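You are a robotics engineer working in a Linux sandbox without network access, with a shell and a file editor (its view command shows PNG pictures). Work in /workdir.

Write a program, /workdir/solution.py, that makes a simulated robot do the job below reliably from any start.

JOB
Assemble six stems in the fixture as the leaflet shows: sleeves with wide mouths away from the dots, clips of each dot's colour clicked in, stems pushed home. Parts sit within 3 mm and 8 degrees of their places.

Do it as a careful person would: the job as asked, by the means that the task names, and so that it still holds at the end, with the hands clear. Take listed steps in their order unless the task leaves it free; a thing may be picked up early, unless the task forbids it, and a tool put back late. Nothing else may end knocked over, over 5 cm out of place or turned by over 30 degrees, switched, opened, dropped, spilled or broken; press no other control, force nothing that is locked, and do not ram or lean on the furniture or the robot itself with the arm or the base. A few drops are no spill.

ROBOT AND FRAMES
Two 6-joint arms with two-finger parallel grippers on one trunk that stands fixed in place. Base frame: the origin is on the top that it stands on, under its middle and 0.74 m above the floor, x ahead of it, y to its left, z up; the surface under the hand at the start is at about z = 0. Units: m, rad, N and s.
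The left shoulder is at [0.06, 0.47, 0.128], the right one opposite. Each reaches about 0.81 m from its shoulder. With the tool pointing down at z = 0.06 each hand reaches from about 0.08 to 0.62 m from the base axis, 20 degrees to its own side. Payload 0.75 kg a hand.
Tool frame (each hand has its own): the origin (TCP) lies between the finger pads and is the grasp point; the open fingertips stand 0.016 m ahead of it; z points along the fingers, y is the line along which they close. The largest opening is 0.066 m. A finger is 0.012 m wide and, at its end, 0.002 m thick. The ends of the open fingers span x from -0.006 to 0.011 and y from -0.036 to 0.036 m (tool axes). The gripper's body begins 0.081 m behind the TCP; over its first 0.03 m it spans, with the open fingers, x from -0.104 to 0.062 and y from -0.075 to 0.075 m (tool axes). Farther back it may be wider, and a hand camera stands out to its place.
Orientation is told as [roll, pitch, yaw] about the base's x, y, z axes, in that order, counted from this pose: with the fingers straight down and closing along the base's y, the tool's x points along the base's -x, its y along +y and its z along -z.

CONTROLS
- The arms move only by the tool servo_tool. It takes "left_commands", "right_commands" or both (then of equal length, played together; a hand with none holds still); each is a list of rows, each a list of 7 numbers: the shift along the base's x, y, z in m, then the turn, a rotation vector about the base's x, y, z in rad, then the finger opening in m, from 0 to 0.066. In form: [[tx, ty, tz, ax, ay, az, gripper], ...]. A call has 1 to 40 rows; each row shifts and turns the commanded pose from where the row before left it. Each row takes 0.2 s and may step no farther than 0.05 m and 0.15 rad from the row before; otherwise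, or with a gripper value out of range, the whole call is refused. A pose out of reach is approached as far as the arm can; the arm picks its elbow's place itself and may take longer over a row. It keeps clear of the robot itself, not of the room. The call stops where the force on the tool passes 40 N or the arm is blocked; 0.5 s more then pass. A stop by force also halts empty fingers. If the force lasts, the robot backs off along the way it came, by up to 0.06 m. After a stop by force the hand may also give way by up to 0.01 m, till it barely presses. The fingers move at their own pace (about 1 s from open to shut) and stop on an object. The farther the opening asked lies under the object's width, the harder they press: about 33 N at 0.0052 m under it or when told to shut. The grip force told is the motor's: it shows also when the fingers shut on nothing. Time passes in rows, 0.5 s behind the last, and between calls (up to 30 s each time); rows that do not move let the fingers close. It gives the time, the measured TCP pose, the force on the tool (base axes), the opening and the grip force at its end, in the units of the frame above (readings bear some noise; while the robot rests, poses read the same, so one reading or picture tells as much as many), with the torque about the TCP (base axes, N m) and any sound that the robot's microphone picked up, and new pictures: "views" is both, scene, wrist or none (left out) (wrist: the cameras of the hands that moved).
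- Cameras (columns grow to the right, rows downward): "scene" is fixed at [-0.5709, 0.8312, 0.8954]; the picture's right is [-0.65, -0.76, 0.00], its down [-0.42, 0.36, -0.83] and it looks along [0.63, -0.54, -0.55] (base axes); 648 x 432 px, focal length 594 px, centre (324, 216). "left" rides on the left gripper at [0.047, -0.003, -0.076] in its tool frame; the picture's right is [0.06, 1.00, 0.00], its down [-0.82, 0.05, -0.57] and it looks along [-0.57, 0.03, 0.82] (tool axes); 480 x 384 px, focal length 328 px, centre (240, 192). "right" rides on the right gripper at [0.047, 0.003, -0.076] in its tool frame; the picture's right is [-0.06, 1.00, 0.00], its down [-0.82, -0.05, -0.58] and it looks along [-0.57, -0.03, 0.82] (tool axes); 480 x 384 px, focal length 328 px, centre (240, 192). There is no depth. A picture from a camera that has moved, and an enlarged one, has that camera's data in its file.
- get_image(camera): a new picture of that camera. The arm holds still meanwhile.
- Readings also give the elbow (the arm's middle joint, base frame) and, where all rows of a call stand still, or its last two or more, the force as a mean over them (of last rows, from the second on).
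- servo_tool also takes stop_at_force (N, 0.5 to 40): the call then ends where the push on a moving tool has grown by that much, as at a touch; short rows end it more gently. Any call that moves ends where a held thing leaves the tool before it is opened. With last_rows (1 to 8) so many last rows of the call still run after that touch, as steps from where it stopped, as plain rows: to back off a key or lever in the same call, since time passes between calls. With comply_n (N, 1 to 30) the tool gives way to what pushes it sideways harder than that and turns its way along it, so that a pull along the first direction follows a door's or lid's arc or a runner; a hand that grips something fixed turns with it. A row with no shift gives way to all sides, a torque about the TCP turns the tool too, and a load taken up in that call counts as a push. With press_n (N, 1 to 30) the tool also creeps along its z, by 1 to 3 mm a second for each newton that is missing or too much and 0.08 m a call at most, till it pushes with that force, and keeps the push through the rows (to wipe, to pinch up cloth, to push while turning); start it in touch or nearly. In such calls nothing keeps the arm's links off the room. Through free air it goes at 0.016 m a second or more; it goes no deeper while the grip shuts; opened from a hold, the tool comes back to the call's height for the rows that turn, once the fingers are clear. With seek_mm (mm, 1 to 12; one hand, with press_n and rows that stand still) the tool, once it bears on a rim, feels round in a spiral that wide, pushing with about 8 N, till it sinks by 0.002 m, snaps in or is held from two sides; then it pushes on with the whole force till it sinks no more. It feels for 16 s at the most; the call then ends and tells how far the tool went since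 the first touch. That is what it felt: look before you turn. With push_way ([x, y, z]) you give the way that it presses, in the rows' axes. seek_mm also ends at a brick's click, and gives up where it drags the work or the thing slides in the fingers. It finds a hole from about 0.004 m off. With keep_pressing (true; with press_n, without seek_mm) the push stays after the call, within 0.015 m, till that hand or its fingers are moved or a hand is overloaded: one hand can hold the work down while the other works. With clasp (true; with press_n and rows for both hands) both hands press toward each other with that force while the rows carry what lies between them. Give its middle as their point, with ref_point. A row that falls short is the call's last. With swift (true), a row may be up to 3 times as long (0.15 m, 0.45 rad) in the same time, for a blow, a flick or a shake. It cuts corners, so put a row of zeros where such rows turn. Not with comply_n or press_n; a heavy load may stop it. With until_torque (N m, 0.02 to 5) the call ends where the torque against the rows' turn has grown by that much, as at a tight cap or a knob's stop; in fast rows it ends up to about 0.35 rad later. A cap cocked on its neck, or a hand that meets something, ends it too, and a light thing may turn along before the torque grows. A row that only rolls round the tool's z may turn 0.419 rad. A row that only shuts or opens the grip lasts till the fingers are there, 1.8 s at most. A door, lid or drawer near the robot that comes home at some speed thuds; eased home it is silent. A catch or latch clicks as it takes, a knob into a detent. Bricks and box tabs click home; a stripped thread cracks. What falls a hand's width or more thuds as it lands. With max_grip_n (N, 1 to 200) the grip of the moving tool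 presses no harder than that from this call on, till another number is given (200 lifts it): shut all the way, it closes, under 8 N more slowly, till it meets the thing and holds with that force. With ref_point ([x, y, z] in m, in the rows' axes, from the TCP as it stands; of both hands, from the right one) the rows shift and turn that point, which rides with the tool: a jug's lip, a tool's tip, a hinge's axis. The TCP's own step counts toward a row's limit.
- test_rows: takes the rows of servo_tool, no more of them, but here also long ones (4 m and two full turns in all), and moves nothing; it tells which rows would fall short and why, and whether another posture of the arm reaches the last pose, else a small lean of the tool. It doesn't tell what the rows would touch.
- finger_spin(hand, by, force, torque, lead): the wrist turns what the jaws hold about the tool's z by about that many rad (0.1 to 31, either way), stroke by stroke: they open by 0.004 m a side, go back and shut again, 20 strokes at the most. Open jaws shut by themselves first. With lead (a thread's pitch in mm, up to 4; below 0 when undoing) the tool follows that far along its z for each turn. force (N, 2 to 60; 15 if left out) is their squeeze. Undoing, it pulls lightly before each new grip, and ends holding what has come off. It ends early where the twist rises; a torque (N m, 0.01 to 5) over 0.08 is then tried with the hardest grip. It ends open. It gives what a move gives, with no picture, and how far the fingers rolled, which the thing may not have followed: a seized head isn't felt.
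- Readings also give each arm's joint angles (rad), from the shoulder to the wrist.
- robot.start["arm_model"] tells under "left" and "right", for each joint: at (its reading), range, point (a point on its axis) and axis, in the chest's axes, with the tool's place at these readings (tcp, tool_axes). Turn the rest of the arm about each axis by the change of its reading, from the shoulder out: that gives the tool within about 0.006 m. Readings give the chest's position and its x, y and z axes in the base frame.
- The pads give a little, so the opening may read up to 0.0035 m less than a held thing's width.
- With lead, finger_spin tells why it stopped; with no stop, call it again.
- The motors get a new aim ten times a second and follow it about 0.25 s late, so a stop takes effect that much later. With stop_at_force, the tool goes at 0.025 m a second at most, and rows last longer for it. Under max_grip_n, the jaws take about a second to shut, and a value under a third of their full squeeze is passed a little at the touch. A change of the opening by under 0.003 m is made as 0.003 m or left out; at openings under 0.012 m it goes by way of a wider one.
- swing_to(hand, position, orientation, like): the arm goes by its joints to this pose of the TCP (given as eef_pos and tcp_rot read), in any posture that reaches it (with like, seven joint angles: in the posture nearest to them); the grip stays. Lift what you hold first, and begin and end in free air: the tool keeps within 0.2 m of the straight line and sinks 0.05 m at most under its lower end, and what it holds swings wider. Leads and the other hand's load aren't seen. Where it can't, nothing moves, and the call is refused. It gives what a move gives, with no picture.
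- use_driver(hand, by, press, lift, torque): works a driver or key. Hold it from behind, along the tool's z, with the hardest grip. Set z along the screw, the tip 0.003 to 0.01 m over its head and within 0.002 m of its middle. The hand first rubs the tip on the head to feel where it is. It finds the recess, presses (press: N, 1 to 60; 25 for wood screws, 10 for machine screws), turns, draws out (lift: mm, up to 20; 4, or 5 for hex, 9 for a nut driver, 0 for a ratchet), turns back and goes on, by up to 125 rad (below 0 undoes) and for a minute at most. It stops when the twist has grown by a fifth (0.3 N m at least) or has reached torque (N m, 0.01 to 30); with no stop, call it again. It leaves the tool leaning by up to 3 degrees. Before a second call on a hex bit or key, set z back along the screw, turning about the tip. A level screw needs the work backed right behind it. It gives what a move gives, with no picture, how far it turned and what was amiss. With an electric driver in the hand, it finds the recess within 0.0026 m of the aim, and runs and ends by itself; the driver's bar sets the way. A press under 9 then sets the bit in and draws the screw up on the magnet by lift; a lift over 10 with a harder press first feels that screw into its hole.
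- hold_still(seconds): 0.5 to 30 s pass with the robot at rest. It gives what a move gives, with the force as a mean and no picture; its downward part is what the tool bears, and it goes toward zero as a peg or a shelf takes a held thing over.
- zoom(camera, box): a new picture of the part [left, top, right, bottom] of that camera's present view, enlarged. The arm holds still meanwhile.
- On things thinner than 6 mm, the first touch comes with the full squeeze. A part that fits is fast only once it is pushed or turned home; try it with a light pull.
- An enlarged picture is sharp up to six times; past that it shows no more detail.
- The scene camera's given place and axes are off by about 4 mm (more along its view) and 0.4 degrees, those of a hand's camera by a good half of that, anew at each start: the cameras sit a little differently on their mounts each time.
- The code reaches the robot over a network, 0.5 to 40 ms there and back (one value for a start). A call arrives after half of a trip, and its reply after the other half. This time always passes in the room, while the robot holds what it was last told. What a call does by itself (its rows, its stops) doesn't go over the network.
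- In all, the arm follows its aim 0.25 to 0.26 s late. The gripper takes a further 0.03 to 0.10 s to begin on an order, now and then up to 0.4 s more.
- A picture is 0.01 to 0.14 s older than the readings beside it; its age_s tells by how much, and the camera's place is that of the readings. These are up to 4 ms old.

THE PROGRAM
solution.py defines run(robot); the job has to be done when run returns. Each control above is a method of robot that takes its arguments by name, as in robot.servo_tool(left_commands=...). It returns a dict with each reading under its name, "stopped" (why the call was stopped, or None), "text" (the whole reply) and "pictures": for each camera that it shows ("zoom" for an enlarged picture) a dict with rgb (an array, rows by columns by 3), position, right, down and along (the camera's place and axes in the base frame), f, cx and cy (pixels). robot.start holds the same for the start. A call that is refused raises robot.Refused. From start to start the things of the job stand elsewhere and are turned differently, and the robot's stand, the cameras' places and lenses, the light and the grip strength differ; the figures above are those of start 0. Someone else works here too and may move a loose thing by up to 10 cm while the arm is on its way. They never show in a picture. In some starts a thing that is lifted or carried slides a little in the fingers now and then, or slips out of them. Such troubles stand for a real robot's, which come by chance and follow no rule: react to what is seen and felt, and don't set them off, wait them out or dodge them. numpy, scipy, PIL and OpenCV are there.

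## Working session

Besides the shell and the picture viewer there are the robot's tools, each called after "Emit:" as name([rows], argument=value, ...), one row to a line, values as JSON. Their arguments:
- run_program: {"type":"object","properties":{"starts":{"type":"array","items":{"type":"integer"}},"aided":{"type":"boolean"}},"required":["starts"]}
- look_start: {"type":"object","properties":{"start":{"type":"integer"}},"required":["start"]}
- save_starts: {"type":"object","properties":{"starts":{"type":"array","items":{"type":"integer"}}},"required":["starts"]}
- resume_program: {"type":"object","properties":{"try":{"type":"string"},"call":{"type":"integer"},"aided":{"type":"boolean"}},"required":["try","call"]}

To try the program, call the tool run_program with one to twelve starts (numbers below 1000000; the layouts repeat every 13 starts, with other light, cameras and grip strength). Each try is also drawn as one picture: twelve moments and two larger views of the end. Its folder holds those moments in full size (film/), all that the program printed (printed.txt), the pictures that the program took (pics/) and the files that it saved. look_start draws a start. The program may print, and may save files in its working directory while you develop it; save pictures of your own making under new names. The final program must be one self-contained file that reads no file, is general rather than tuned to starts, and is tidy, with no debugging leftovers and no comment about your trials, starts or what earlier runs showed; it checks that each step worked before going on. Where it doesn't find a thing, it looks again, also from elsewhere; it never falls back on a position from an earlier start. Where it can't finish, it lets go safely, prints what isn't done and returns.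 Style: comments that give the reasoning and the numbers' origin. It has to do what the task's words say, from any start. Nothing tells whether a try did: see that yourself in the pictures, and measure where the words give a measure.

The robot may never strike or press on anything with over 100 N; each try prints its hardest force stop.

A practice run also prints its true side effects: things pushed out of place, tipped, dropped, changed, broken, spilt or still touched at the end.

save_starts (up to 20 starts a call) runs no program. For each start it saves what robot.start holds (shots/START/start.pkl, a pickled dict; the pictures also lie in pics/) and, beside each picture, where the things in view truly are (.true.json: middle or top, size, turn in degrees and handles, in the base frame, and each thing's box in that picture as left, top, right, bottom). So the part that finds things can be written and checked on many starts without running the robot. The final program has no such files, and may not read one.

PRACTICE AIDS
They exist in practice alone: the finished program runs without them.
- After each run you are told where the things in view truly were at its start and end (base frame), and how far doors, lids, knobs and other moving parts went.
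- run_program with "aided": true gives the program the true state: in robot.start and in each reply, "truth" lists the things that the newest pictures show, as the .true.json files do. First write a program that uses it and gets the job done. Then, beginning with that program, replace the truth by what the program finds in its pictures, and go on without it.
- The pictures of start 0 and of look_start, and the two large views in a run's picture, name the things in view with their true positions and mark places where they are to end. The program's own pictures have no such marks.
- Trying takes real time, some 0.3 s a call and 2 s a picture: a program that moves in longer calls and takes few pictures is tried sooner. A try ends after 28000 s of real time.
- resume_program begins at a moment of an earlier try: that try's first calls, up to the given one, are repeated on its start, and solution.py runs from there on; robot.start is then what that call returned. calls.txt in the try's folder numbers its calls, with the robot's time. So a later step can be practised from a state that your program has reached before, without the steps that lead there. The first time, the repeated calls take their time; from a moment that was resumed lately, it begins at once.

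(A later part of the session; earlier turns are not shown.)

```bash
cd /workdir; for s in 311 324 337 312 314 315 316; do echo == $s; grep -n "MISHAP" runs/080_start$s/log.txt | cut -c1-150; done; grep -n "MISHAP\|STEP\|CHOSE" runs/080_start312/log.txt | head -30 | cut -c1-200
```

```text
== 311
1041:[230 398s] MISHAP the sleeve is caught on the posts
1046:[233 401s] MISHAP the sleeve has turned in the fingers
1512:[408 663s] MISHAP the right arm did not get there
2179:[679 1036s] MISHAP the stem is stuck
2209:[693 1055s] MISHAP the sleeve does not sit in its cradle
2254:[708 1098s] MISHAP the fingers did not close on the sleeve
== 324
1584:[375 647s] MISHAP the right arm did not get there
== 337
1545:[286 526s] MISHAP the sleeve does not sit in its cradle
1928:[419 739s] MISHAP the right arm did not get there
== 312
923:[97 237s] MISHAP the sleeve is caught on the posts
928:[100 241s] MISHAP the sleeve has turned in the fingers
1011:[133 288s] MISHAP the sleeve is caught on the posts
1039:[145 303s] MISHAP the sleeve is caught on the posts
1116:[175 348s] MISHAP the sleeve is caught on the posts
1121:[178 352s] MISHAP the sleeve has turned in the fingers
1206:[212 401s] MISHAP the sleeve is caught on the posts
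1211:[215 404s] MISHAP the sleeve has turned in the fingers
1294:[248 453s] MISHAP the sleeve is caught on the posts
1322:[260 467s] MISHAP the sleeve is caught on the posts
2408:[685 1088s] MISHAP the red clip has slipped out
2684:[794 1237s] MISHAP the stem has slipped out
== 314
1441:[337 583s] MISHAP the sleeve is caught on the posts
1475:[351 601s] MISHAP the sleeve does not sit in its cradle
1833:[487 794s] MISHAP the clip has not clicked in
1936:[503 848s] MISHAP the fingers did not close on the blue clip
== 315
1172:[239 424s] MISHAP the sleeve does not sit in its cradle
== 316
1491:[392 642s] MISHAP the clip has not clicked in
1562:[404 668s] MISHAP the fingers did not close on the green clip
1635:[417 703s] MISHAP the fingers did not close on the green clip
727:[72 162s] STEP sleeve 0 real 371s
728:[72 162s]  CHOSE ('sleeve', '(-421.2,142.2,13.2|-138.0,0.0,-90.3)', 'left', 17.1, '(19.2,10.8,7.7|0.0,-58.0,-78.0)', 'SHUNT')
863:[76 178s]  CHOSE ('sleeve', '(-215.6,-44.3,12.5|0.0,0.0,-96.7)', 'left', 5.8, '(7.1,-0.0,-3.5|0.0,30.0,180.0)', 'square')
923:[97 237s] MISHAP the sleeve is caught on the posts
928:[100 241s] MISHAP the sleeve has turned in the fingers
949:[111 256s]  CHOSE ('sleeve', '(-190.4,63.2,12.5|0.0,0.0,-90.6)', 'left', 0.4, '(1.6,0.0,-6.0|0.0,0.0,0.0)', 'square')
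1011:[133 288s] MISHAP the sleeve is caught on the posts
1039:[145 303s] MISHAP the sleeve is caught on the posts
1056:[154 316s]  CHOSE ('sleeve', '(-220.6,83.1,12.5|0.0,0.0,-90.6)', 'left', 2.4, '(5.9,-0.0,-4.0|0.0,23.0,180.0)', 'square')
1116:[175 348s] MISHAP the sleeve is caught on the posts
1121:[178 352s] MISHAP the sleeve has turned in the fingers
1140:[188 366s]  CHOSE ('sleeve', '(-223.8,-17.9,12.5|0.0,0.0,-120.3)', 'left', 2.6, '(5.9,0.0,-4.0|0.0,-23.0,0.0)', 'square')
1206:[212 401s] MISHAP the sleeve is caught on the posts
1211:[215 404s] MISHAP the sleeve has turned in the fingers
1228:[224 417s]  CHOSE ('sleeve', '(-221.2,-19.5,12.5|0.0,0.0,-119.8)', 'left', 2.8, '(4.6,-0.0,-4.6|0.0,16.0,180.0)', 'square')
1294:[248 453s] MISHAP the sleeve is caught on the posts
1322:[260 467s] MISHAP the sleeve is caught on the posts
1339:[269 480s]  CHOSE ('sleeve', '(-190.0,90.4,12.5|0.0,0.0,-90.7)', 'left', 0.9, '(1.6,0.0,-6.0|0.0,0.0,180.0)', 'square')
1414:[296 513s] STEP clip 0 real 639s
1415:[296 513s]  CHOSE ('red clip', '(-110.9,-164.2,20.0|0.0,0.0,-93.9)', 'right', 0.0, '(0.0,0.0,-2.0|0.0,0.0,180.0)', 'square')
1491:[330 556s] STEP stem 0 real 659s
1492:[330 556s]  CHOSE ('stem', '(-25.5,295.4,5.5|0.0,0.0,-86.3)', 'left', 0.0, '(-48.3,0.0,-3.0|0.0,-12.0,0.0)', 'square')
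1600:[379 620s] STEP sleeve 1 real 694s
1601:[379 620s]  CHOSE ('sleeve', '(150.6,-307.9,12.5|0.0,0.0,-98.6)', 'right', 0.0, '(1.6,0.0,-6.0|0.0,0.0,180.0)', 'square')
1670:[403 658s] STEP sleeve 2 real 723s
1671:[403 658s]  CHOSE ('sleeve', '(68.8,-405.4,12.5|0.0,0.0,-79.8)', 'right', 0.0, '(0.1,0.0,-5.3|0.0,8.0,0.0)', 'square')
1738:[426 694s] STEP sleeve 3 real 748s
1739:[426 694s]  CHOSE ('sleeve', '(55.5,-180.1,12.5|0.0,0.0,156.8)', 'right', 0.0, '(-1.4,0.0,-4.6|0.0,16.0,0.0)', 'square')
1809:[450 741s] STEP sleeve 4 real 774s
1810:[450 741s]  CHOSE ('sleeve', '(-43.4,-345.7,12.5|0.0,0.0,94.7)', 'right', 0.0, '(-2.7,0.0,-4.0|0.0,23.0,0.0)', 'square')
```

```bash
cd /workdir; cat dev/p4_arm.py
```

```text
# ----------------------------------------------------------------------------- the arms
# The hand's frame has the tool's axes, with its origin between the fingertips.

FINGERTIPS = shift(3.8, 0, 16)
MOUNTS = {      # the cameras in the hand's frame, from the robot's description
    "left": shift(43.2, -2.76, -91.5) @ turn(*np.array([-28.1, -26.43, 83.63]) * DEG),
    "right": shift(43.2, 2.76, -91.5) @ turn(*np.array([-26.86, -28.55, 90.23]) * DEG)}
JOINTS = [0, 1, 3, 4, 5, 6]     # of the seven readings; the third is a dummy
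GIRTH = np.array([94, 50, 44, 38, 32, 26])      # radii round the forearm, from the elbow's housing on
SWING = (-1.13, 1.33)           # rad; beyond these test_rows says that the arm would meet the body

GAINS = np.array([80, 230, 230, 50, 50, 26]) * 1e3   # N mm / rad; the joints' stiffness
SLACK = np.array([4, 12, 8, 1.5, 3, 4]) * 1e-3      # rad; most of each joint's dead band, the arm stretched out

# The readings are off by several degrees and millimetres. A Kalman filter learns why from
# every picture of a known thing. Its parts, with their standard deviations beforehand:
OFFSETS, SAG, WRIST, STAND, LOCAL = slice(0, 6), slice(6, 8), slice(8, 14), slice(14, 20), slice(20, 26)
DOUBT = np.r_[np.array([1.5, 1, 1, 2.5, 2.5, 2.5]) * DEG,    # each joint's zero
              np.array([1.0, 1.0]) * DEG,                    # shoulder and elbow at full stretch
              spread(2, 2, 2, 1, 1, 1),                      # the hand on its wrist
              spread(1, 1, 2, 0.1, 0.1, 0.1),                # the arm's base in the world
              spread(0.6, 0.6, 0.8, 0.15, 0.15, 0.15)]       # the rest, which varies with posture

ENOUGH = 0.45       # a thing that is there scores 0.55 or more, a chance fit under 0.4

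Sighting = namedtuple("Sighting", "pose in_camera score whole merit state doubt")


class Mishap(Exception):
    """A step did not go as planned; it may be tried again."""


def hand_pose(x=0.0, y=0.0, z=0.0, yaw=0.0, pitch=0.0, roll=0.0):
    """Fingers down, the camera looking along `yaw`; a positive pitch tips its view down."""
    return shift(x, y, z) @ turn(z=yaw) @ turn(y=pitch) @ turn(x=roll) @ pose(DOWN)


def split(step, pace):
    """A twist as rows of at most `pace` mm; none if it is next to nothing."""
    count = int(np.ceil(max(norm(step[:3]) / pace, norm(step[3:]) / 0.1) - 1e-3))
    return [step / max(count, 1)] * count


class Arm:
    def __init__(self, robot, side):
        self.robot, self.side = robot, side
        model, chest = robot.start["arm_model"][side], np.array(robot.start["chest position"])
        self.axes = np.array([np.array(model["axis"][j]) / norm(model["axis"][j]) for j in JOINTS])
        self.pivots = (np.array(model["point"])[JOINTS] + chest) * 1000
        self.limits = np.vstack([np.add(SWING, (-0.03, 0.03)), np.array(model["range"])[JOINTS[1:]]])
        self.home_q = np.array(model["at"])[JOINTS]
        self.home = axes_pose(model["tool_axes"], (np.array(model["tcp"]) + chest) * 1000)
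        self.wrist = apply(inv(self.home @ FINGERTIPS), self.pivots[4])     # in the hand's frame
        self.mount = MOUNTS[side]
        self.lens = None                    # any whole picture of this camera
        self.base = np.eye(4)               # the robot's base frame in the world
        self.state, self.doubt = np.zeros(26), np.diag(DOUBT ** 2)
        self.opening = 66.0                 # as last ordered
        self.q = self.home_q
        self.lead = np.zeros(6)             # how far each joint's aim is ahead of the joint
        self.load = None                    # the part between the fingers,
        self.held = self.grasp = None       # its pose in the hand's frame, how it was taken,
        self.troubles = 0                   # and the mishaps since
        self.sounds = ""
        self.balked = False                 # whether the last move was cut short by the robot's body
        self.bad_poses = []                 # of the hand, where something went wrong
        self._note(robot.start)
        self.origin = self.hand             # where the last move began

    # ---- where the hand is

    def _note(self, reply):
        side = self.side
        q = np.array(reply[side + "_joint angles"])[JOINTS]
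        # What the model can't explain fades over about half a radian of joint travel.
        keep = np.ones(26)
        keep[LOCAL] = np.exp(-norm(q - self.q) / 0.6)
        self.state = self.state * keep
        self.doubt = self.doubt * np.outer(keep, keep) + np.diag((1 - keep ** 2) * DOUBT ** 2)
        self.q = q
        R = Rotation.from_euler("xyz", reply[side + "_tcp_rot"]).as_matrix() @ DOWN
        # The pose is read more finely than the joints, so the difference is carried along.
        self.finer = gap(self._chain(q)[0], pose(R, np.array(reply[side + "_eef_pos"]) * 1000))
        self.width = reply[side + "_gripper_width"] * 1000
        self.force = self.base[:3, :3] @ reply[side + "_force"]

    def _chain(self, q):
        """The tool's pose in the base frame for these joint angles, and its Jacobian."""
        R, p, axes, pivots = np.eye(3), np.zeros(3), [], []
        for axis, pivot, angle in zip(self.axes, self.pivots, q - self.home_q):
            axes.append(R @ axis)
            pivots.append(R @ pivot + p)
            R = R @ cv2.Rodrigues(axis * angle)[0]
            p = pivots[-1] - R @ pivot
        tool = pose(R, p) @ self.home
        return tool, np.vstack([np.cross(axes, tool[:3, 3] - pivots).T, np.transpose(axes)])

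    def _true(self, q, state):
        """The hand's pose in the world when the joints read q."""
        bent = q + state[OFFSETS]
        bent[1:3] -= state[SAG] * self._chain(q)[1][2, 1:3] / 600      # by the weight's lever
        tool = nudge(self._chain(bent)[0], self.finer)
        return nudge(untwist(state[STAND]) @ self.base @ tool @ FINGERTIPS @ untwist(state[WRIST]), state[LOCAL])

    @property
    def hand(self):
        return self._true(self.q, self.state)

    @property
    def camera(self):
        return self.hand @ self.mount

    def forearm(self, q):
        """Points along it in the world, from the elbow (60 mm ahead of the shoulder and 300 mm
        above it when that joint reads 0) to the wrist."""
        swing = pose(None, self.pivots[1]) @ turn(z=q[0] * self.axes[0, 2])
        elbow = apply(swing @ turn(y=q[1]), (60, 0, 300))
        wrist = apply(self._chain(q)[0] @ FINGERTIPS, self.wrist)
        return apply(self.base, np.linspace(elbow, wrist, len(GIRTH)))

    def cramped(self, q):
        """Whether the controls would stop short of this posture. They keep the roots of the
        fingers about 105 mm from the front of the arm's own turret."""
        turret = apply(shift(*self.pivots[0, :2]) @ turn(z=q[0] * self.axes[0, 2]), (39, 0, 76))
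        roots = apply(self._chain(q)[0] @ FINGERTIPS, [(-4, -39, -75), (-4, 39, -75)])
        return np.linalg.norm(roots - turret, axis=1).min() < 108

    def anchor(self, base, loose):
        """Move the world's origin: the robot's base frame lies at this pose in it, this surely."""
        self.base = base
        self.doubt[STAND, STAND] += np.diag(loose ** 2)

    def joints_for(self, hand, q=None):
        """The joint readings that put the hand at this pose, or None. The search starts at q,
        or else with the elbow up and the wrist's last joint in mid range."""
        if q is None:
            here = apply(inv(self.base) @ hand, self.wrist) - self.pivots[1]
            q = np.array([np.arctan2(here[1], here[0]) * self.axes[0, 2], 0.3, 1.5, 0, 1.35, 0])
            if not SWING[0] - 0.15 < q[0] < SWING[1] + 0.15:
                return None
            q[5] = twist(inv(self._true(q, self.state)) @ hand)[5] * np.sign(self.axes[5] @ self.home[:3, 2])
        for _ in range(25):
            error = gap(inv(self.base) @ self._true(q, self.state) @ inv(FINGERTIPS), inv(self.base) @ hand @ inv(FINGERTIPS))
            if norm(error[:3]) < 0.03 and norm(error[3:]) < 2e-4:
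                q = np.r_[q[:5], np.angle(np.exp(1j * q[5]))]
                return q if (q > self.limits[:, 0]).all() and (q < self.limits[:, 1]).all() else None
            step = np.linalg.solve(self._chain(q + self.state[OFFSETS])[1], error)
            q = q + step / max(1, np.abs(step).max() / 0.4)
            if q[2] < 0.1:      # the elbow is straight: out of reach
                return None
        return None

    # ---- looking

    def picture(self, point=None):
        """The camera's whole view, or enlarged about a point as if that were 100 mm away."""
        if point is None:
            picture = Picture(self.robot.get_image(camera=self.side)["pictures"][self.side])
        else:
            point = apply(inv(self.camera), point)
            half = self.lens.size / 2 / np.clip(point[2] / 100, 1.1, 5)
            middle = np.clip(self.lens.project(point), half, self.lens.size - half)
            box = [int(round(edge)) for edge in (*(middle - half), *(middle + half))]
            picture = Picture(self.robot.zoom(camera=self.side, box=box)["pictures"]["zoom"])
        for polygon in finger_shadows(self.width):
            picture.cover(apply(inv(self.mount), polygon))
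        return picture

    def find_mount(self):
        """The camera sits a little differently each time; the open fingers show how."""
        picture = self.lens = Picture(self.robot.get_image(camera=self.side)["pictures"][self.side])
        match = Match(picture, finger_shape(self.width), inv(MOUNTS[self.side]),
                      np.diag(spread(2.5, 2, 3, 0.3, 0.3, 0.3) ** 2))
        if match.score > 0.6:
            self.mount = inv(match.pose)
        return match.score > 0.6

    def sight(self, picture, shape, guess, loose, blockers=(), rest=np.eye(4)):
        """Match a thing near the guess (a pose in the world; `loose` is its spread), from
        which it stands off by `rest`. The difference is shared between the thing and the
        filter, by how unsure each is."""
        def seen(x):
            return inv(self._true(self.q, self.state + x[:26]) @ self.mount) @ guess @ untwist(x[26:]) @ rest
        expected = seen(np.zeros(32))
        slopes = np.array([twist(inv(expected) @ seen(d)) for d in np.eye(32) * 1e-4]).T / 1e-4
        doubt = block_diag(self.doubt, np.diag(loose ** 2))
        joint = slopes @ doubt @ slopes.T + np.diag(spread(0.1, 0.1, 0.1, 0.03, 0.03, 0.03) ** 2)
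        view = inv(self.camera)
        match = Match(picture, shape, expected, joint, [(s, view @ T) for s, T in blockers])
        gain, x = doubt @ slopes.T @ np.linalg.inv(joint), np.zeros(32)
        for _ in range(3):
            x = gain @ (twist(inv(seen(x)) @ match.pose) + slopes @ x)
        shrink = match.information @ np.linalg.inv(np.eye(6) + joint @ match.information)
        return Sighting(guess @ untwist(x[26:]) @ rest, match.pose, match.score * (match.seen >= 25), match.whole,
                        max(match.merit, 0), self.state + x[:26], (doubt - doubt @ slopes.T @ shrink @ slopes @ doubt)[:26, :26])

    def believe(self, sighting):
        """The thing's pose in the world, or None. If it is there, the filter learns from it."""
        if sighting.score < ENOUGH:
            return None
        self.state, self.doubt = sighting.state, sighting.doubt
        self.base, self.state[STAND] = untwist(self.state[STAND]) @ self.base, 0
        return sighting.pose

    def locate(self, picture, shape, guesses, loose, blockers=()):
        return self.believe(max((self.sight(picture, shape, guess, loose, blockers) for guess in guesses), key=lambda s: s.merit))

    def locate_held(self, picture, shape, guess, loose, slides):
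        """The same for a thing between the fingers; poses are in the hand's frame. It pivots about
        the pads. It is taken to have slid down or tipped `slides` times as far if that fits clearly better."""
        lever = np.eye(6)
        lever[:3, 3:] = np.cross(inv(guess)[:3, 3] * (1, 0, 0), np.eye(3)).T
        matches = {s: Match(picture, shape, inv(self.mount) @ guess, lever @ np.diag((loose * (1, 1, s, 1, s, 1)) ** 2) @ lever.T)
                   for s in {1, slides}}
        match = matches[slides if matches[slides].merit > 1.1 * matches[1].merit else 1]
        return self.mount @ match.pose if match.score >= ENOUGH - 0.05 and match.seen >= 20 else None

    def follow_tip(self, picture):
        """A stem may have tipped in the fingers, which shows at its far end alone. So raise its
        model about the pads until the top of the tip leaves the stem's colour, which at this
        grazing angle pales to that of wood."""
        pads = shift(inv(self.held)[0, 3])
        for pitch in np.arange(15, -20, -0.2) * DEG:
            held = self.held @ pads @ turn(y=pitch) @ inv(pads)
            top = apply(inv(self.mount) @ held, [(106.5, y, 4.3) for y in (-2, 0, 2)])
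            if picture.share("orange", top) + picture.share("wood", top) == 0:
                return held
        return self.held

    def lifted(self, place, rise):
        """This pose moved along the camera's line of sight until it lies so much higher."""
        ray = self.camera[:3, 3] - place[:3, 3]
        return shift(*ray * rise / ray[2]) @ place

    def aimed(self, hand, point):
        """This pose slid sideways until the point shows just short of the fingertips, in the
        part of the picture that the fingers leave free (5 to 25 degrees off the hand's z)."""
        eye, ray = apply(hand, self.mount[:3, 3]), hand[:3, :3] @ (-np.tan(17 * DEG), 0, 1)
        return shift(*(point - eye - ray * (point[2] - eye[2]) / ray[2])) @ hand

    # ---- moving

    def along(self, start, goal):
        """Hand poses and joints about every 40 mm or 0.25 rad of the way that `go` takes."""
        q0, q1 = self.joints_for(start), self.joints_for(goal)
        if q0 is None or q1 is None:
            yield goal, None
            return
        count, q = int(max(norm(gap(start, goal)[:3]) / 40, np.abs(q1 - q0).max() / 0.25)) + 1, q0
        for t in np.arange(1, count + 1) / count:
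            hand = pose(self._true(q0 + t * (q1 - q0), self.state)[:3, :3], start[:3, 3] + t * gap(start, goal)[:3])
            q = self.joints_for(hand, q)
            yield hand, q

    def _steps(self, q0, q1, pace):
        """A straight line for the tool, turned as the joints would turn it, so that the
        wrist goes round the way that it can. `pace` is in mm a row."""
        first, last = self._chain(q0)[0], self._chain(q1)[0]
        count = int(max(norm(last[:3, 3] - first[:3, 3]) / pace, np.abs(q1 - q0).max() / 0.2)) + 1
        while True:
            path = [pose(self._chain(q0 + t * (q1 - q0))[0][:3, :3], first[:3, 3] + t * (last[:3, 3] - first[:3, 3]))
                    for t in np.linspace(0, 1, count + 1)]
            steps = np.array([gap(a, b) for a, b in zip(path, path[1:])])
            if np.linalg.norm(steps[:, 3:], axis=1).max() < 0.14:       # the controls allow 0.15
                return steps
            count += 1 + count // 10

    def _send(self, steps, **options):
        """Play these steps. What the joints don't follow of them is kept in mind as lead."""
        rows = [[*map(float, step[:3] / 1000), *map(float, step[3:]), self.opening / 1000] for step in steps]
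        self.lead = self.lead + np.linalg.solve(self._chain(self.q)[1], sum(steps, np.zeros(6)))
        for i in range(0, len(rows), 40):
            before = self.q
            reply = self.robot.servo_tool(**{self.side + "_commands": rows[i:i + 40]}, views="none", **options)
            self._note(reply)
            self.sounds += str(reply.get("heard") or "")
            self.lead -= self.q - before
            self.balked = "out of reach" in reply["text"]
            if self.balked:
                self.lead = np.clip(self.lead, -SLACK, SLACK)
            if reply["stopped"]:
                self.lead = np.zeros(6)
                self.check_grip()
                raise Mishap(f"the {self.side} arm was stopped")

    def go(self, hand, pace=45.0, touching=False):
        """Move by the difference between where the hand is and this pose. A joint that turns
        back first gets its dead band on top, or the hand would swerve by several mm. In free
        air, what is then still missing is put down to gravity; in touch it is strain, which
        the next move takes off again."""
        before, self.origin = self.q, self.hand
        q = self.joints_for(hand, before if norm(gap(self.hand, hand)[3:]) < 0.5 else None)
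        if q is None:
            raise Mishap(f"the {self.side} arm can't reach")
        steps = self._steps(before, q, pace)
        first, last = self._chain(before)[1], self._chain(q)[1]
        going, ending = (np.linalg.solve(J, step) * len(steps) for J, step in ((first, steps[0]), (last, steps[-1])))
        # Friction grows with the weight's lever: 220 mm from the shoulder it is two thirds of that at 470 mm.
        slack = SLACK * min(1, 1 / 3 + abs(last[2, 1]) / 700)
        early = np.where(np.abs(going) > 0.002, np.sign(going) * slack, np.clip(self.lead, -slack, slack))
        late = np.where(np.abs(ending) > 0.02, np.sign(ending) * slack, early)
        # The arm trails its rows and a picture may be 0.14 s old, so still rows let it come to rest.
        still = np.zeros((1 + (pace > 20), 6))
        self._send([*split(first @ (early - self.lead), 25), *steps, *split(last @ (late - early), 25), *still])
        self.lead = q + late - self.q
        if self.balked or not (touching or self.resting):
            self.lead = np.where(np.abs(self.q - before) > 0.005, late, np.clip(self.lead, -slack, slack))
        if norm(gap(self.hand, hand)[:3]) > (5 if self.balked and pace < 20 else 30):
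            raise Mishap(f"the {self.side} arm did not get there")

    def relax(self):
        """Take off all strain, lest the hand spring aside when the fingers open."""
        self._send(split(self._chain(self.q)[1] @ -self.lead, 25))

    def sink(self, hand, pace=4.0, touching=False):
        """A short, nearly vertical move. The wrist takes out the level error by tilting the hand
        a fraction of a degree, so that the big joints with their wide dead bands need not turn back."""
        now, upright = apply(self.hand, self.wrist), apply(hand, self.wrist)
        tilt = np.cross(upright - hand[:3, 3], (now - upright) * (1, 1, 0)) / norm(self.wrist) ** 2
        self.go(nudge(hand, np.r_[0, 0, 0, tilt * min(1, 1.2 * DEG / (norm(tilt) + 1e-9))]), pace, touching)

    def settle(self, hand, within, tries=4):
        """Soft joints with friction stop a millimetre or so off, so go again until the hand is
        close enough. `within` holds the tolerances across the table and in height. False if
        it comes to rest on something instead."""
        for _ in range(tries):
            error = gap(self.hand, hand)
            if self.resting or (norm(error[:2]) < within[0] and abs(error[2]) < within[1]):
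                break
            # A height that is good enough is left alone.
            self.sink(shift(z=-error[2] * (abs(error[2]) < within[1])) @ hand, 8)
        free = not self.resting
        if not free:
            self.relax()
        return free

    def feel(self, way, distance, step=3.0):
        """Advance in steps until the hand touches, and take the last push back. Friction alone
        makes for up to 3 mm of lag or 4 N, but only a touch makes for both, once a first step
        has taken up the joints' dead bands."""
        self.go(shift(*way * 2) @ self.hand, 8)
        start, force, ordered = self.hand[:3, 3], self.force, 0.0
        while ordered < distance:
            self._send([np.r_[self.base[:3, :3].T @ way * step, 0, 0, 0]])
            ordered += step
            lag = ordered - (self.hand[:3, 3] - start) @ way
            if lag + (force - self.force) @ way / 2 > 5:
                return self._send([np.r_[self.base[:3, :3].T @ way * -lag, 0, 0, 0]])

    def lean(self, force):
        """Push with this much more force, until the next `go`. The arm is five times softer
        sideways than outwards, so each joint is wound up by its own share of the load."""
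        J = self._chain(self.q)[1]
        force = self.base[:3, :3].T @ force
        lever = (self._chain(self.q)[0] @ FINGERTIPS)[:3, 3] - self._chain(self.q)[0][:3, 3]
        self._send(split(J @ (J.T @ np.r_[force, np.cross(lever, force)] / GAINS), 8))

    def grip(self, opening, squeeze=200):
        """Open or shut. A row that only changes the grip lasts until the fingers are there."""
        self.opening = float(opening)
        self._send(np.zeros((1, 6)), max_grip_n=squeeze)

    def take(self, part, held, grasp):
        self.load, self.held, self.grasp, self.troubles = part, held, grasp, 0

    @property
    def holding(self):
        return self.width > 4       # half of the thinnest part

    @property
    def resting(self):
        return self.force[2] > 8    # in free air, friction reads as 6 N upwards at most

    def check_grip(self):
        if self.load and not self.holding:
            raise Mishap(f"the {self.load.kind.name} has slipped out")
```

```bash
cd /workdir; sed -n '895,1045p' runs/080_start312/log.txt | grep -v "^\[.*   match" | cut -c1-190
```

```text
[85 223s]   go (-214.6,-52.6,24.9|-0.1,30.1,82.6) off [-0.5 -1.2 -1.8]
[86 225s]   l 7 [ 8.9 54.3 62. ] g0  -> [162.5  19.4  99.6] F [2.6, -7.4, -2.0] w28.0 
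[86 225s]   go (-208.2,-5.4,90.0|-0.0,30.0,83.2) off [1.3 0.5 4.6]
[87 227s]   l 5 [ 82.4 -17.3 -11.5] g0  -> [242.    6.2  91.2] F [-2.7, 5.4, 0.6] w28.0 
[87 227s]   go (-120.9,-15.4,89.8|-0.0,36.1,90.0) off [-1.2 -1.1 -2. ]
[88 227s]   held (5.1,0.0,7.1|0.0,30.1,-180.0) -> (4.5,0.2,6.8|-0.1,29.7,-179.2)
[88 227s]   located (0.0,0.0,0.0|0.0,0.0,0.0) score 0.76 hand (-124.1,-16.3,87.8|0.0,36.1,90.2)
[89 229s]   l 4 [  1.7   2.5 -26.4] g0  -> [243.7   4.1  70.1] F [0.3, -1.3, 3.7] w28.0 
[89 229s]   go (-119.4,-17.6,66.6|-0.7,35.7,89.0) off [-2.2 -0.2 -0.4]
[90 230s]   l 3 [ 1.8  3.4 -8.3] g0  -> [244.9   7.   61.5] F [0.1, -1.2, 2.5] w28.0 
[90 230s]   go (-119.4,-14.1,57.6|-0.7,35.7,89.0) off [-0.7 -0.5 -0.3]
[91 231s]   l 3 [ 0.3  3.7 -6.5] g0  -> [246.1   9.5  53.9] F [0.4, -1.3, 2.8] w28.0 
[91 231s]   go (-119.4,-10.6,50.6|-0.7,35.7,89.0) off [ 0.9 -1.2 -1.1]
[92 233s]   l 5 [-0.5  4.7  7.3] g0  -> [244.2  13.8  53.6] F [4.4, -10.6, -2.3] w28.0 
[92 233s]   go (-119.4,-5.1,44.6|-0.7,35.7,89.0) off [-0.6 -2.1  4.5]
[93 234s]   l 2 [-0.9  4.8 -7.8] g0  -> [243.6  13.6  54.2] F [5.1, -14.1, 0.3] w28.0 
[93 234s]   lean [-0.  2. -4.] (-120.4,-7.2,49.7|-1.0,36.4,88.8)
[94 234s]   l 2 [-0.9  4.7 -7.8] g0  -> [243.5  13.7  54.1] F [2.6, -16.9, 0.7] w28.0 
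[94 234s]   lean [-0.  2. -4.] (-120.6,-7.2,49.6|-1.1,36.4,88.7)
[95 236s]   l 2 [-0.9  4.8 -7.8] g0  -> [243.3  13.8  54.1] F [3.8, -20.3, 3.6] w28.0 
[95 236s]   lean [-0.  2. -4.] (-120.8,-7.1,49.6|-1.2,36.3,88.6)
[96 236s]   l 2 [-0.9  4.8 -7.8] g0  -> [243.   14.5  50.1] F [4.5, -23.6, 5.0] w28.0 
[96 236s]   lean [-0.  2. -4.] (-121.2,-6.4,45.4|-1.2,35.9,88.1)
[97 237s]   l 2 [-0.9  4.8 -7.8] g0  -> [243.9  20.2  44. ] F [1.5, -15.1, 9.4] w29.0 
[97 237s]   lean [-0.  2. -4.] (-120.3,-0.7,38.9|-0.6,34.8,88.8)
[97 237s] MISHAP the sleeve is caught on the posts
[98 239s]   l 7 [ 4.4 17.5 82.3] g0  -> [246.3  55.5  96.9] F [2.9, -6.5, -2.0] w24.5 
[98 239s]   go (-120.2,34.9,90.0|-0.6,34.8,88.8) off [ 1.2 -1.1  2. ]
[99 241s]   l 5 [ -1.2 -54.3  -8.7] g0  -> [247.6   8.6  91.2] F [-3.0, 6.8, 0.2] w24.5 
[99 241s]   go (-121.0,-15.8,89.6|-0.7,35.7,89.0) off [ 2.6  1.8 -2. ]
[100 241s] MISHAP the sleeve has turned in the fingers
[101 242s]   l 3 [0.8 7.5 8.2] g0  -> [245.6   9.5  93.3] F [3.3, -7.3, -1.2] w24.5 
[101 242s]   go (-118.4,-12.3,90.0|-0.9,35.6,89.0) off [-2.1 -0.9 -0.4]
[102 244s]   l 7 [-71.3 113.9   2.8] g0  -> [177.8 125.6 104.9] F [2.5, -5.4, -1.2] w24.5 
[102 244s]   go (-189.9,102.3,90.0|-0.0,29.7,89.4) off [0.2 0.4 8.7]
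[103 247s]   l 8 [ -1.2 -43.2 -75.3] g0  -> [176.2  87.1  28.6] F [-0.9, 5.6, 1.2] w24.5 
[103 247s]   go (-190.3,65.8,26.2|-0.0,29.7,89.4) off [ 1.3  0.1 -4.5]
[104 248s]   l 4 [-1.5 -9.9 -4.6] g0  -> [176.   76.4  26.8] F [-1.6, 6.2, 4.2] w24.5 
[104 248s]   go (-190.4,55.9,17.3|-0.0,29.7,89.4) off [ 1.3 -0.8  2.9]
[105 249s]   l 4 [ -3.8   5.7 -12. ] g0  -> [175.2  74.8  21.9] F [1.2, -2.8, 5.9] w24.3 
[105 249s]   go (-190.4,55.9,12.3|-0.0,29.7,89.4) off [ 0.8 -2.2  3. ]
[106 250s]   l 2 [-0.8  2.1 -5.7] g0  -> [172.3  78.   13.5] F [0.2, 0.5, 4.9] w24.5 
[106 250s]   go (-190.4,55.9,9.3|-0.1,29.5,89.4) off [-2.   1.3 -2.9]
[107 251s]   l 3 [ 3.  -3.3 11.4] g0  -> [172.9  79.4  13.2] F [2.4, -3.6, -4.9] w24.3 
[107 251s]   go (-190.4,55.9,9.3|-0.4,29.7,89.4) off [-1.6  2.5 -3.2]
[108 252s]   l 3 [ 1.2 -2.7  3. ] g0  -> [174.   75.9  17.1] F [2.1, -5.9, -2.2] w24.3 
[108 252s]   go (-190.4,55.9,9.3|-0.4,29.7,89.4) off [-0.1 -0.8  1.1]
[109 253s]   l 1 [ 0.7  0.  -3.3] g0  -> [174.1  76.1  17. ] F [0.5, -2.7, -0.5] w24.3 
[110 254s]   l 1 [0. 0. 0.] g42 {'max_grip_n': 200} -> [173.4  77.6  16.4] F [-0.4, 1.7, -1.9] w42.3 
[111 256s]   l 5 [ 1.1 19.9 27. ] g42  -> [173.9  93.5  43.4] F [2.0, -5.6, -3.0] w42.3 
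[111 256s]   go (-191.4,71.4,35.7|-0.3,29.5,89.1) off [-0.7  0.3  1.1]
[111 256s]  CHOSE ('sleeve', '(-190.4,63.2,12.5|0.0,0.0,-90.6)', 'left', 0.4, '(1.6,0.0,-6.0|0.0,0.0,0.0)', 'square')
[112 258s]   l 5 [ 2.1 31.2 53. ] g66  -> [176.6 122.7  98.5] F [2.0, -4.7, -1.7] w66.0 
[112 258s]   go (-191.6,102.0,90.0|-0.3,29.6,88.5) off [ 0.5 -2.3  2.1]
[113 264s]   l 29 [  6.8 -53.7   4.2] g66  -> [187.   73.8 102.6] F [-1.1, 8.0, -0.9] w66.0 
[113 264s]   go (-190.4,61.6,90.0|0.0,0.0,-90.6) off [ 2.8  0.8 -3.5]
[114 264s]   located (-197.6,55.3,12.5|0.4,0.1,-91.0) score 0.67 hand (-187.4,62.8,86.4|-0.6,1.8,-90.2)
[115 269s]   l 5 [-11.1  -5.4 -54.5] g66  -> [176.  65.  52.] F [0.5, 0.7, 1.9] w66.0 
[115 269s]   go (-197.5,53.7,36.5|0.0,0.0,-91.0) off [-0.8 -0.3 -0.2]
[116 269s]   located (-197.3,55.0,12.5|0.4,0.2,-90.8) score 0.65 hand (-198.4,53.5,36.6|0.0,-0.1,-91.5)
[117 270s]   l 4 [  4.1   0.8 -14.2] g42  -> [176.4  65.6  38. ] F [0.3, -0.8, 2.9] w42.0 
[117 270s]   go (-197.3,53.5,22.5|0.0,0.0,-90.8) off [-0.7  0.6  0.1]
[118 271s]   l 2 [ 0.7 -0.6 -7.2] g42  -> [176.4  65.   31.5] F [0.1, -0.8, 3.0] w42.0 
[118 271s]   go (-197.3,53.5,15.5|0.0,0.0,-90.8) off [-0.7  0.   0.7]
[119 272s]   l 3 [ 0.6  0.  -9.7] g42  -> [178.   65.2  21.6] F [-0.5, -1.3, 2.8] w42.0 
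[119 272s]   go (-197.3,53.5,6.5|0.0,0.0,-90.8) off [ 1.   0.1 -0.1]
[120 273s]   l 1 [0. 0. 0.] g0 {'max_grip_n': 200} -> [177.9  65.5  21.2] F [0.2, 0.7, 4.2] w28.0 
[121 275s]   l 4 [ 1.8 -6.2 28.4] g0  -> [177.9  65.   35.6] F [-0.8, 0.2, -4.1] w28.0 
[121 275s]   go (-196.4,53.9,22.0|0.0,-0.2,-90.5) off [-0.2 -0.4 -1.8]
[122 276s]   l 6 [-3.6 -1.  70. ] g0  -> [178.6  63.5 105.5] F [-0.4, 0.6, -3.3] w28.0 
[122 276s]   go (-197.3,53.5,90.0|0.0,0.0,-90.8) off [ 1.2 -1.4 -0.1]
[123 278s]   l 6 [ 78.  -96.6 -15.6] g0  -> [254.9 -35.7  97.5] F [-5.2, 11.9, -2.3] w28.0 
[123 278s]   go (-119.1,-48.2,86.1|-0.0,-6.2,-90.0) off [ 0.7 -1.3 -2.3]
[124 278s]   held (-1.1,0.0,6.5|-0.0,0.2,-0.0) -> (-1.1,0.0,6.9|1.0,0.2,-0.4)
[124 278s]   located (0.0,0.0,0.0|0.0,0.0,0.0) score 0.81 hand (-118.4,-50.3,83.6|-0.3,-5.8,-89.7)
[125 281s]   l 5 [ -2.2  39.6 -12.4] g0  -> [251.1   2.3  76.6] F [3.8, -10.9, -1.7] w28.0 
[125 281s]   go (-119.6,-11.8,62.8|-1.1,-6.2,-89.6) off [-2.1  0.1 -0.2]
[126 282s]   l 4 [  1.6   4.5 -20.9] g0  -> [253.4   5.2  67.4] F [-0.5, 0.2, 1.1] w28.0 
[126 282s]   go (-119.6,-8.3,53.8|-1.1,-6.2,-89.6) off [ 0.3 -0.5 -0.4]
[127 283s]   l 4 [0.7 3.  4.3] g0  -> [252.4   8.7  59.6] F [4.0, -10.7, -1.7] w28.0 
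[127 283s]   go (-119.6,-4.8,46.8|-1.1,-6.2,-89.6) off [-0.7 -0.4 -1.3]
[128 284s]   l 4 [ 0.5  5.9 -4.8] g0  -> [252.7  13.4  57.2] F [4.5, -11.7, -1.5] w28.0 
[128 284s]   go (-119.6,0.7,40.8|-1.1,-6.2,-89.6) off [-0.2 -1.2  2.4]
[129 285s]   l 1 [ 0.7  4.5 -6.5] g0  -> [252.8  13.5  57.4] F [3.8, -12.9, -0.6] w28.0 
[129 285s]   lean [-0.  2. -4.] (-119.7,-0.5,43.5|-0.8,-6.8,-89.8)
[130 286s]   l 1 [ 0.7  4.5 -6.5] g0  -> [252.8  13.5  57.3] F [2.1, -13.3, 2.3] w28.0 
[130 286s]   lean [-0.  2. -4.] (-119.7,-0.5,43.4|-0.7,-6.8,-89.8)
[131 287s]   l 1 [ 0.7  4.5 -6.5] g0  -> [252.7  13.5  56.4] F [3.0, -18.1, 4.1] w28.0 
[131 287s]   lean [-0.  2. -4.] (-119.8,-0.5,42.5|-0.6,-6.9,-89.9)
[132 287s]   l 1 [ 0.7  4.5 -6.5] g0  -> [252.8  14.1  52.6] F [3.9, -17.8, 3.3] w28.0 
[132 287s]   lean [-0.  2. -4.] (-119.7,0.2,38.6|-0.7,-6.5,-89.9)
[133 288s]   l 1 [ 0.7  4.5 -6.5] g0  -> [253.1  16.7  49.9] F [5.2, -22.0, 7.9] w28.0 
[133 288s]   lean [-0.  2. -4.] (-119.4,2.9,35.8|-0.8,-6.0,-90.0)
[133 288s] MISHAP the sleeve is caught on the posts
[134 290s]   l 6 [ -1.3 -19.2  85.6] g0  -> [254.3  19.6 104.6] F [-0.4, -0.8, -4.6] w28.0 
[134 290s]   go (-118.7,8.6,90.0|-0.8,-6.0,-90.0) off [ 0.3 -2.8  0.4]
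[135 292s]   l 5 [ -3.1 -54.6 -16.8] g0  -> [257.1 -34.3  97.4] F [-4.4, 11.8, -2.9] w28.0 
[135 292s]   go (-118.4,-48.4,85.8|-1.1,-6.2,-89.6) off [ 2.2 -0.3 -2.2]
[136 292s]   held (-1.1,0.0,6.9|0.0,0.2,-0.0) -> (2.9,-0.0,7.7|0.9,6.8,-0.1)
[136 292s]   located (0.0,0.0,0.0|0.0,0.0,0.0) score 0.83 hand (-116.4,-49.0,83.5|-0.8,-6.1,-89.7)
[137 294s]   l 5 [ -1.1  44.  -15.2] g0  -> [251.9   7.5  77. ] F [3.9, -9.7, -1.0] w28.0 
[137 294s]   go (-119.6,-8.9,61.3|-0.9,-12.8,-89.8) off [-0.6  1.1  3. ]
[138 296s]   l 4 [ -0.1   3.5 -24.1] g0  -> [251.3  10.1  65.7] F [-0.3, -1.3, 2.4] w28.0 
[138 296s]   go (-119.6,-5.4,52.3|-0.9,-12.8,-89.8) off [-1.   0.2  0.8]
[139 297s]   l 4 [ 0.9  3.2 -7.8] g0  -> [252.6  13.5  56.9] F [0.5, -1.8, 2.2] w28.0 
[139 297s]   go (-119.6,-1.9,45.3|-0.9,-12.8,-89.8) off [ 0.5  0.2 -1. ]
[140 298s]   l 5 [0.1 3.6 7. ] g0  -> [252.3  17.4  53.7] F [3.1, -10.5, -1.8] w28.0 
[140 298s]   go (-119.6,3.6,39.3|-0.9,-12.8,-89.8) off [ 0.3 -1.3  1.8]
[141 299s]   l 2 [ 0.4  5.  -6.8] g0  -> [252.4  17.4  53.7] F [3.9, -11.8, 0.4] w28.0 
[141 299s]   lean [-0.  2. -4.] (-119.2,2.3,41.1|-1.1,-13.2,-90.1)
[142 300s]   l 2 [ 0.4  5.  -6.8] g0  -> [252.3  17.4  53.4] F [2.4, -14.7, 1.7] w28.0 
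[142 300s]   lean [-0.  2. -4.] (-119.3,2.3,40.8|-1.1,-13.1,-89.9)
[143 301s]   l 2 [ 0.4  5.  -6.8] g0  -> [251.9  17.4  53. ] F [3.9, -17.2, 3.4] w28.0 
[143 301s]   lean [-0.  2. -4.] (-119.6,2.2,40.4|-1.1,-13.3,-90.1)
[144 302s]   l 2 [ 0.4  5.  -6.9] g0  -> [252.   19.   48.9] F [4.3, -19.8, 2.5] w28.3 
[144 302s]   lean [-0.  2. -4.] (-119.6,4.0,36.2|-1.1,-12.6,-90.2)
[145 303s]   l 2 [ 0.4  5.  -6.8] g0  -> [252.   21.1  46.9] F [0.2, -11.7, 6.9] w28.3 
[145 303s]   lean [-0.  2. -4.] (-119.6,6.2,34.1|-1.1,-12.1,-90.2)
[145 303s] MISHAP the sleeve is caught on the posts
[146 305s]   l 6 [  2.3 -14.6  89.5] g0  -> [256.3  30.3 103. ] F [1.0, -1.2, -4.0] w28.0 
[146 305s]   go (-118.5,18.1,90.0|-1.1,-12.1,-90.2) off [ 2.8 -2.7 -0. ]
[147 307s]   l 6 [-105.7   79.7   -3.5] g0  -> [158.3 106.1 111.9] F [2.5, -5.6, -1.1] w28.0 
[147 307s]   go (-219.2,95.3,90.0|-0.9,-6.8,-90.4) off [ 3.1 -2.7  7.3]
[148 309s]   l 6 [ -5.1  -5.1 -81.1] g0  -> [151.6 104.2  37.7] F [1.2, -0.4, 3.3] w28.0 
[148 309s]   go (-220.3,87.4,24.4|-0.9,-6.8,-90.4) off [-2.2  3.4 -1.1]
```

```bash
cd /workdir; grep -n "def seat_sleeve" -A32 tmp/dev_076/p6_job.py; sed -n 1,110p dev/p3_shapes.py
```

```text
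519:    def seat_sleeve(self, arm, seat):
520-        """The cradle leaves 0.7 mm at the ends, less than the arm's scatter. So the wide end goes
521-        in first, on a slant that brings it up to its stops. Pressed down there, the sleeve levels
522-        between the pads; were the hand to level it, joints would turn back and make it swerve."""
523-        def hand_at(x, z):
524-            return seat @ shift(x, aside, z) @ turn(y=-TILT) @ inv(arm.held)
525-
526-        def miss():
527-            return (inv(seat) @ arm.hand @ arm.held)[:3, 3]
528-
529-        # At the stops the soft arm gives way round its shoulder. The posts leave it 1.4 mm for
530-        # that: a sleeve that is pressed on to one rolls over. So aim against it, or come again.
531-        aside = 0.5 * np.sign(arm.pivots[0, 1])
532-        for _ in range(3):
533-            for x, z, pace in ((10, 27, 20), (6.5, 18, 8), (3, 11, 4)):
534-                arm.go(hand_at(x, z), pace)
535-            arm.go(hand_at(-2.5, 5), 3, touching=True)
536-            if abs(miss()[1]) < 1.4 and miss()[0] > -3:
537-                break
538-            aside -= 0.4 * miss()[1]
539-        # Once it is nearly down and sinks no more, a harder push could only twist it in the fingers.
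540-        for _ in range(4):
541-            height = miss()[2]
542-            if height < 1:
543-                break
544-            arm.lean(-4 * UP - 1.5 * seat[:3, 0])
545-            if height - 0.4 < miss()[2] < 3:
546-                break
547-        if miss()[2] > 4 or miss()[0] < -3.5:
548-            raise Mishap("the sleeve is caught on the posts")
549-
550-    def check_sleeve(self, arm, picture, bay):
551-        place = self.see_fitted(arm, picture, SLEEVE, [bay.seat @ turn(x=roll * DEG) for roll in (0, -30, 30)],

# ----------------------------------------------------------------------------- the things
# All sizes are the things' own, measured in close-up pictures. The world is the fixture's
# frame: origin on the table under its middle, x along the row of bays, the dots towards -y.

PITCH = 48.0                                # from bay to bay
PLATE, BEAM, POSTS = 12.0, 29.6, 45.4       # heights of the fixture's three levels
DOT_Y, DOT_RADIUS = -72.0, 8.4
SLEEVE_AXIS = 12.5                          # above whatever a sleeve lies on
STEM_AXIS, CLIP_MIDDLE = 5.5, 3.5           # likewise
SEAT = 42.5                                 # height of a seated sleeve's axis
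POCKET = 3.0                                # the pocket's middle, along the sleeve
BOARD, RAIL = 8.5, 16.5                     # the rack: a board, and on it the rail where the clips wait


def bay_x(bay):
    return PITCH * (bay - 2.5)


def fixture_shape():
    shape = Shape()
    shape.box((-149.5, -99.3, 0), (149.5, 67.6, PLATE))
    shape.chain([(-149.5, -99.3, PLATE), (149.5, -99.3, PLATE), (149.5, 67.6, PLATE), (-149.5, 67.6, PLATE)],
                [50, 30, 50, 30])
    for x in map(bay_x, range(6)):
        shape.arc(np.array([x, DOT_Y, PLATE]), *np.eye(3)[:2], DOT_RADIUS, 16)
        shape.box((x - 7.9, -56, PLATE), (x + 7.9, 56, BEAM))
        for sx in (-1, 1):
            shape.line((x + sx * 7.9, -40.15, BEAM), (x + sx * 7.9, 40.15, BEAM), 16)
            for sy in (-1, 1):
                def at(across, along, z):
                    return x + sx * across, sy * along, z
                # A block under each end of the beam carries two L-shaped posts.
                shape.box(at(0, 40.15, PLATE), at(19.4, 56, BEAM))
                shape.box(at(15.15, 40.15, PLATE), at(19.4, 56, POSTS))
                shape.box(at(11.95, 51.7, PLATE), at(19.4, 56, POSTS))
                outline = [(19.4, 56), (11.95, 56), (11.95, 51.7), (15.15, 51.7), (15.15, 40.15), (19.4, 40.15)]
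                shape.chain([at(a, b, POSTS) for a, b in outline], [3, 1, 1, 4, 1, 6])
                shape.chain([at(0, 56, PLATE), at(19.4, 56, PLATE), at(19.4, 56, POSTS)], [4, 6])
                shape.chain([at(7.9, 40.15, PLATE), at(19.4, 40.15, PLATE), at(19.4, 40.15, POSTS)], [2, 6])
                shape.chain([at(0, 56, BEAM), at(11.95, 56, BEAM), at(11.95, 56, POSTS)], [3, 3])
                shape.line(at(7.9, 40.15, BEAM), at(15.15, 40.15, BEAM), 2)
    return shape


def sleeve_shape():
    """x runs from the wide mouth to the narrow one, and the clip's pocket faces up."""
    shape = Shape("grey", 44)
    wide, waist, narrow, rib = 13.4, 11.65, 11.95, 13.4
    back, front, floor, rails = -6.5, 12.4, 8.7, 10.85      # the pocket
    for end, radius, mouth in ((-1, wide, 9.5), (1, narrow, 8.0)):
        shape.tube(end * 51, radius - 1.3, end * 49.7, radius, 1)
        shape.ring(end * 49.7, radius, 24)
        shape.ring(end * 51, radius - 1.3, 24)
        shape.ring(end * 51, mouth, 20)
    shape.tube(-49.7, wide, -11.15, wide, 14)
    shape.tube(-11.15, waist, back, waist, 2)
    shape.tube(front, waist, 24, waist, 0)
    shape.tube(24, narrow, 49.7, narrow, 10)
    shape.ring(-11.15, wide, 30)
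    shape.ring(-11.15, waist, 24)
    for a, b in ((14.55, 17.1), (21.3, 23.95)):
        shape.tube(a, rib, b, rib, 0)
        shape.ring(a, rib, 28)
        shape.ring(b, rib, 28)
    shape.box((back, -8, -8), (front, 8, floor))
    for x in (back, front):
        shape.ring(x, waist, 6, 30)
        shape.line((x, -6.4, floor), (x, 6.4, floor), 5)
    for s in (-1, 1):
        for a, b in ((-13.9, -11.3), (14.55, 17.1), (21.3, 23.95)):     # lugs at the sides
            shape.box((a, 0, -3.3), (b, s * 16.55, 3.3))
            for z in (-3.3, 3.3):
                shape.chain([(a, s * 13, z), (a, s * 16.55, z), (b, s * 16.55, z), (b, s * 13, z)], [2, 2, 2])
            for x in (a, b):
                shape.line((x, s * 16.55, 3.3), (x, s * 16.55, -3.3), 2)
        shape.box((back, s * 6.4, 0), (front, s * 8.2, rails))
        shape.chain([(back, s * 6.4, rails), (front, s * 6.4, rails), (front, s * 8.2, rails), (back, s * 8.2, rails)],
                    [8, 1, 8, 1])
        shape.line((back, s * 6.4, floor), (front, s * 6.4, floor), 6)
    return shape


def stem_shape():
    """x runs from the forked head to the tip; the fork's slot is upright."""
    shape = Shape("orange", 90)
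    profile = [(108, 2.7), (106, 4.5), (-68.8, 4.5), (-72.3, 7.0), (-75.9, 5.8), (-85.0, 5.8)]
    for a, b, count in zip(profile, profile[1:], (2, 45, 2, 2, 4)):
        shape.tube(*a, *b, count)
    # The long sides say nothing about where the stem ends, so the few edges across it count more.
    shape.ring(108, 2.7, 30)
    shape.ring(106, 4.5, 50)
    shape.ring(-72.3, 7.0, 16, 90)
    for a, b, y0, y1, z, counts in ((-85.0, -92.9, -8.2, 8.2, 5.0, [2, 6, 2, 6]),       # the collar
                                    (-92.9, -108, 2.9, 7.25, 4.8, [5, 2, 5]),           # the prongs
                                    (-92.9, -108, -2.9, -7.25, 4.8, [5, 2, 5])):
        shape.box((a, y0, -z), (b, y1, z))
        for s in (-1, 1):
            shape.chain([(a, y0, s * z), (b, y0, s * z), (b, y1, s * z), (a, y1, s * z)], counts)
        for y in (y0, y1):
            shape.line((b, y, -z), (b, y, z), 3)
    return shape


def rod_shape():
    """The middle of a stem's shaft. That is all that surely shows of one that is perched."""
    shape = Shape("orange", 60)
    shape.tube(-68, 4.5, 68, 4.5, 40)
    return shape
```

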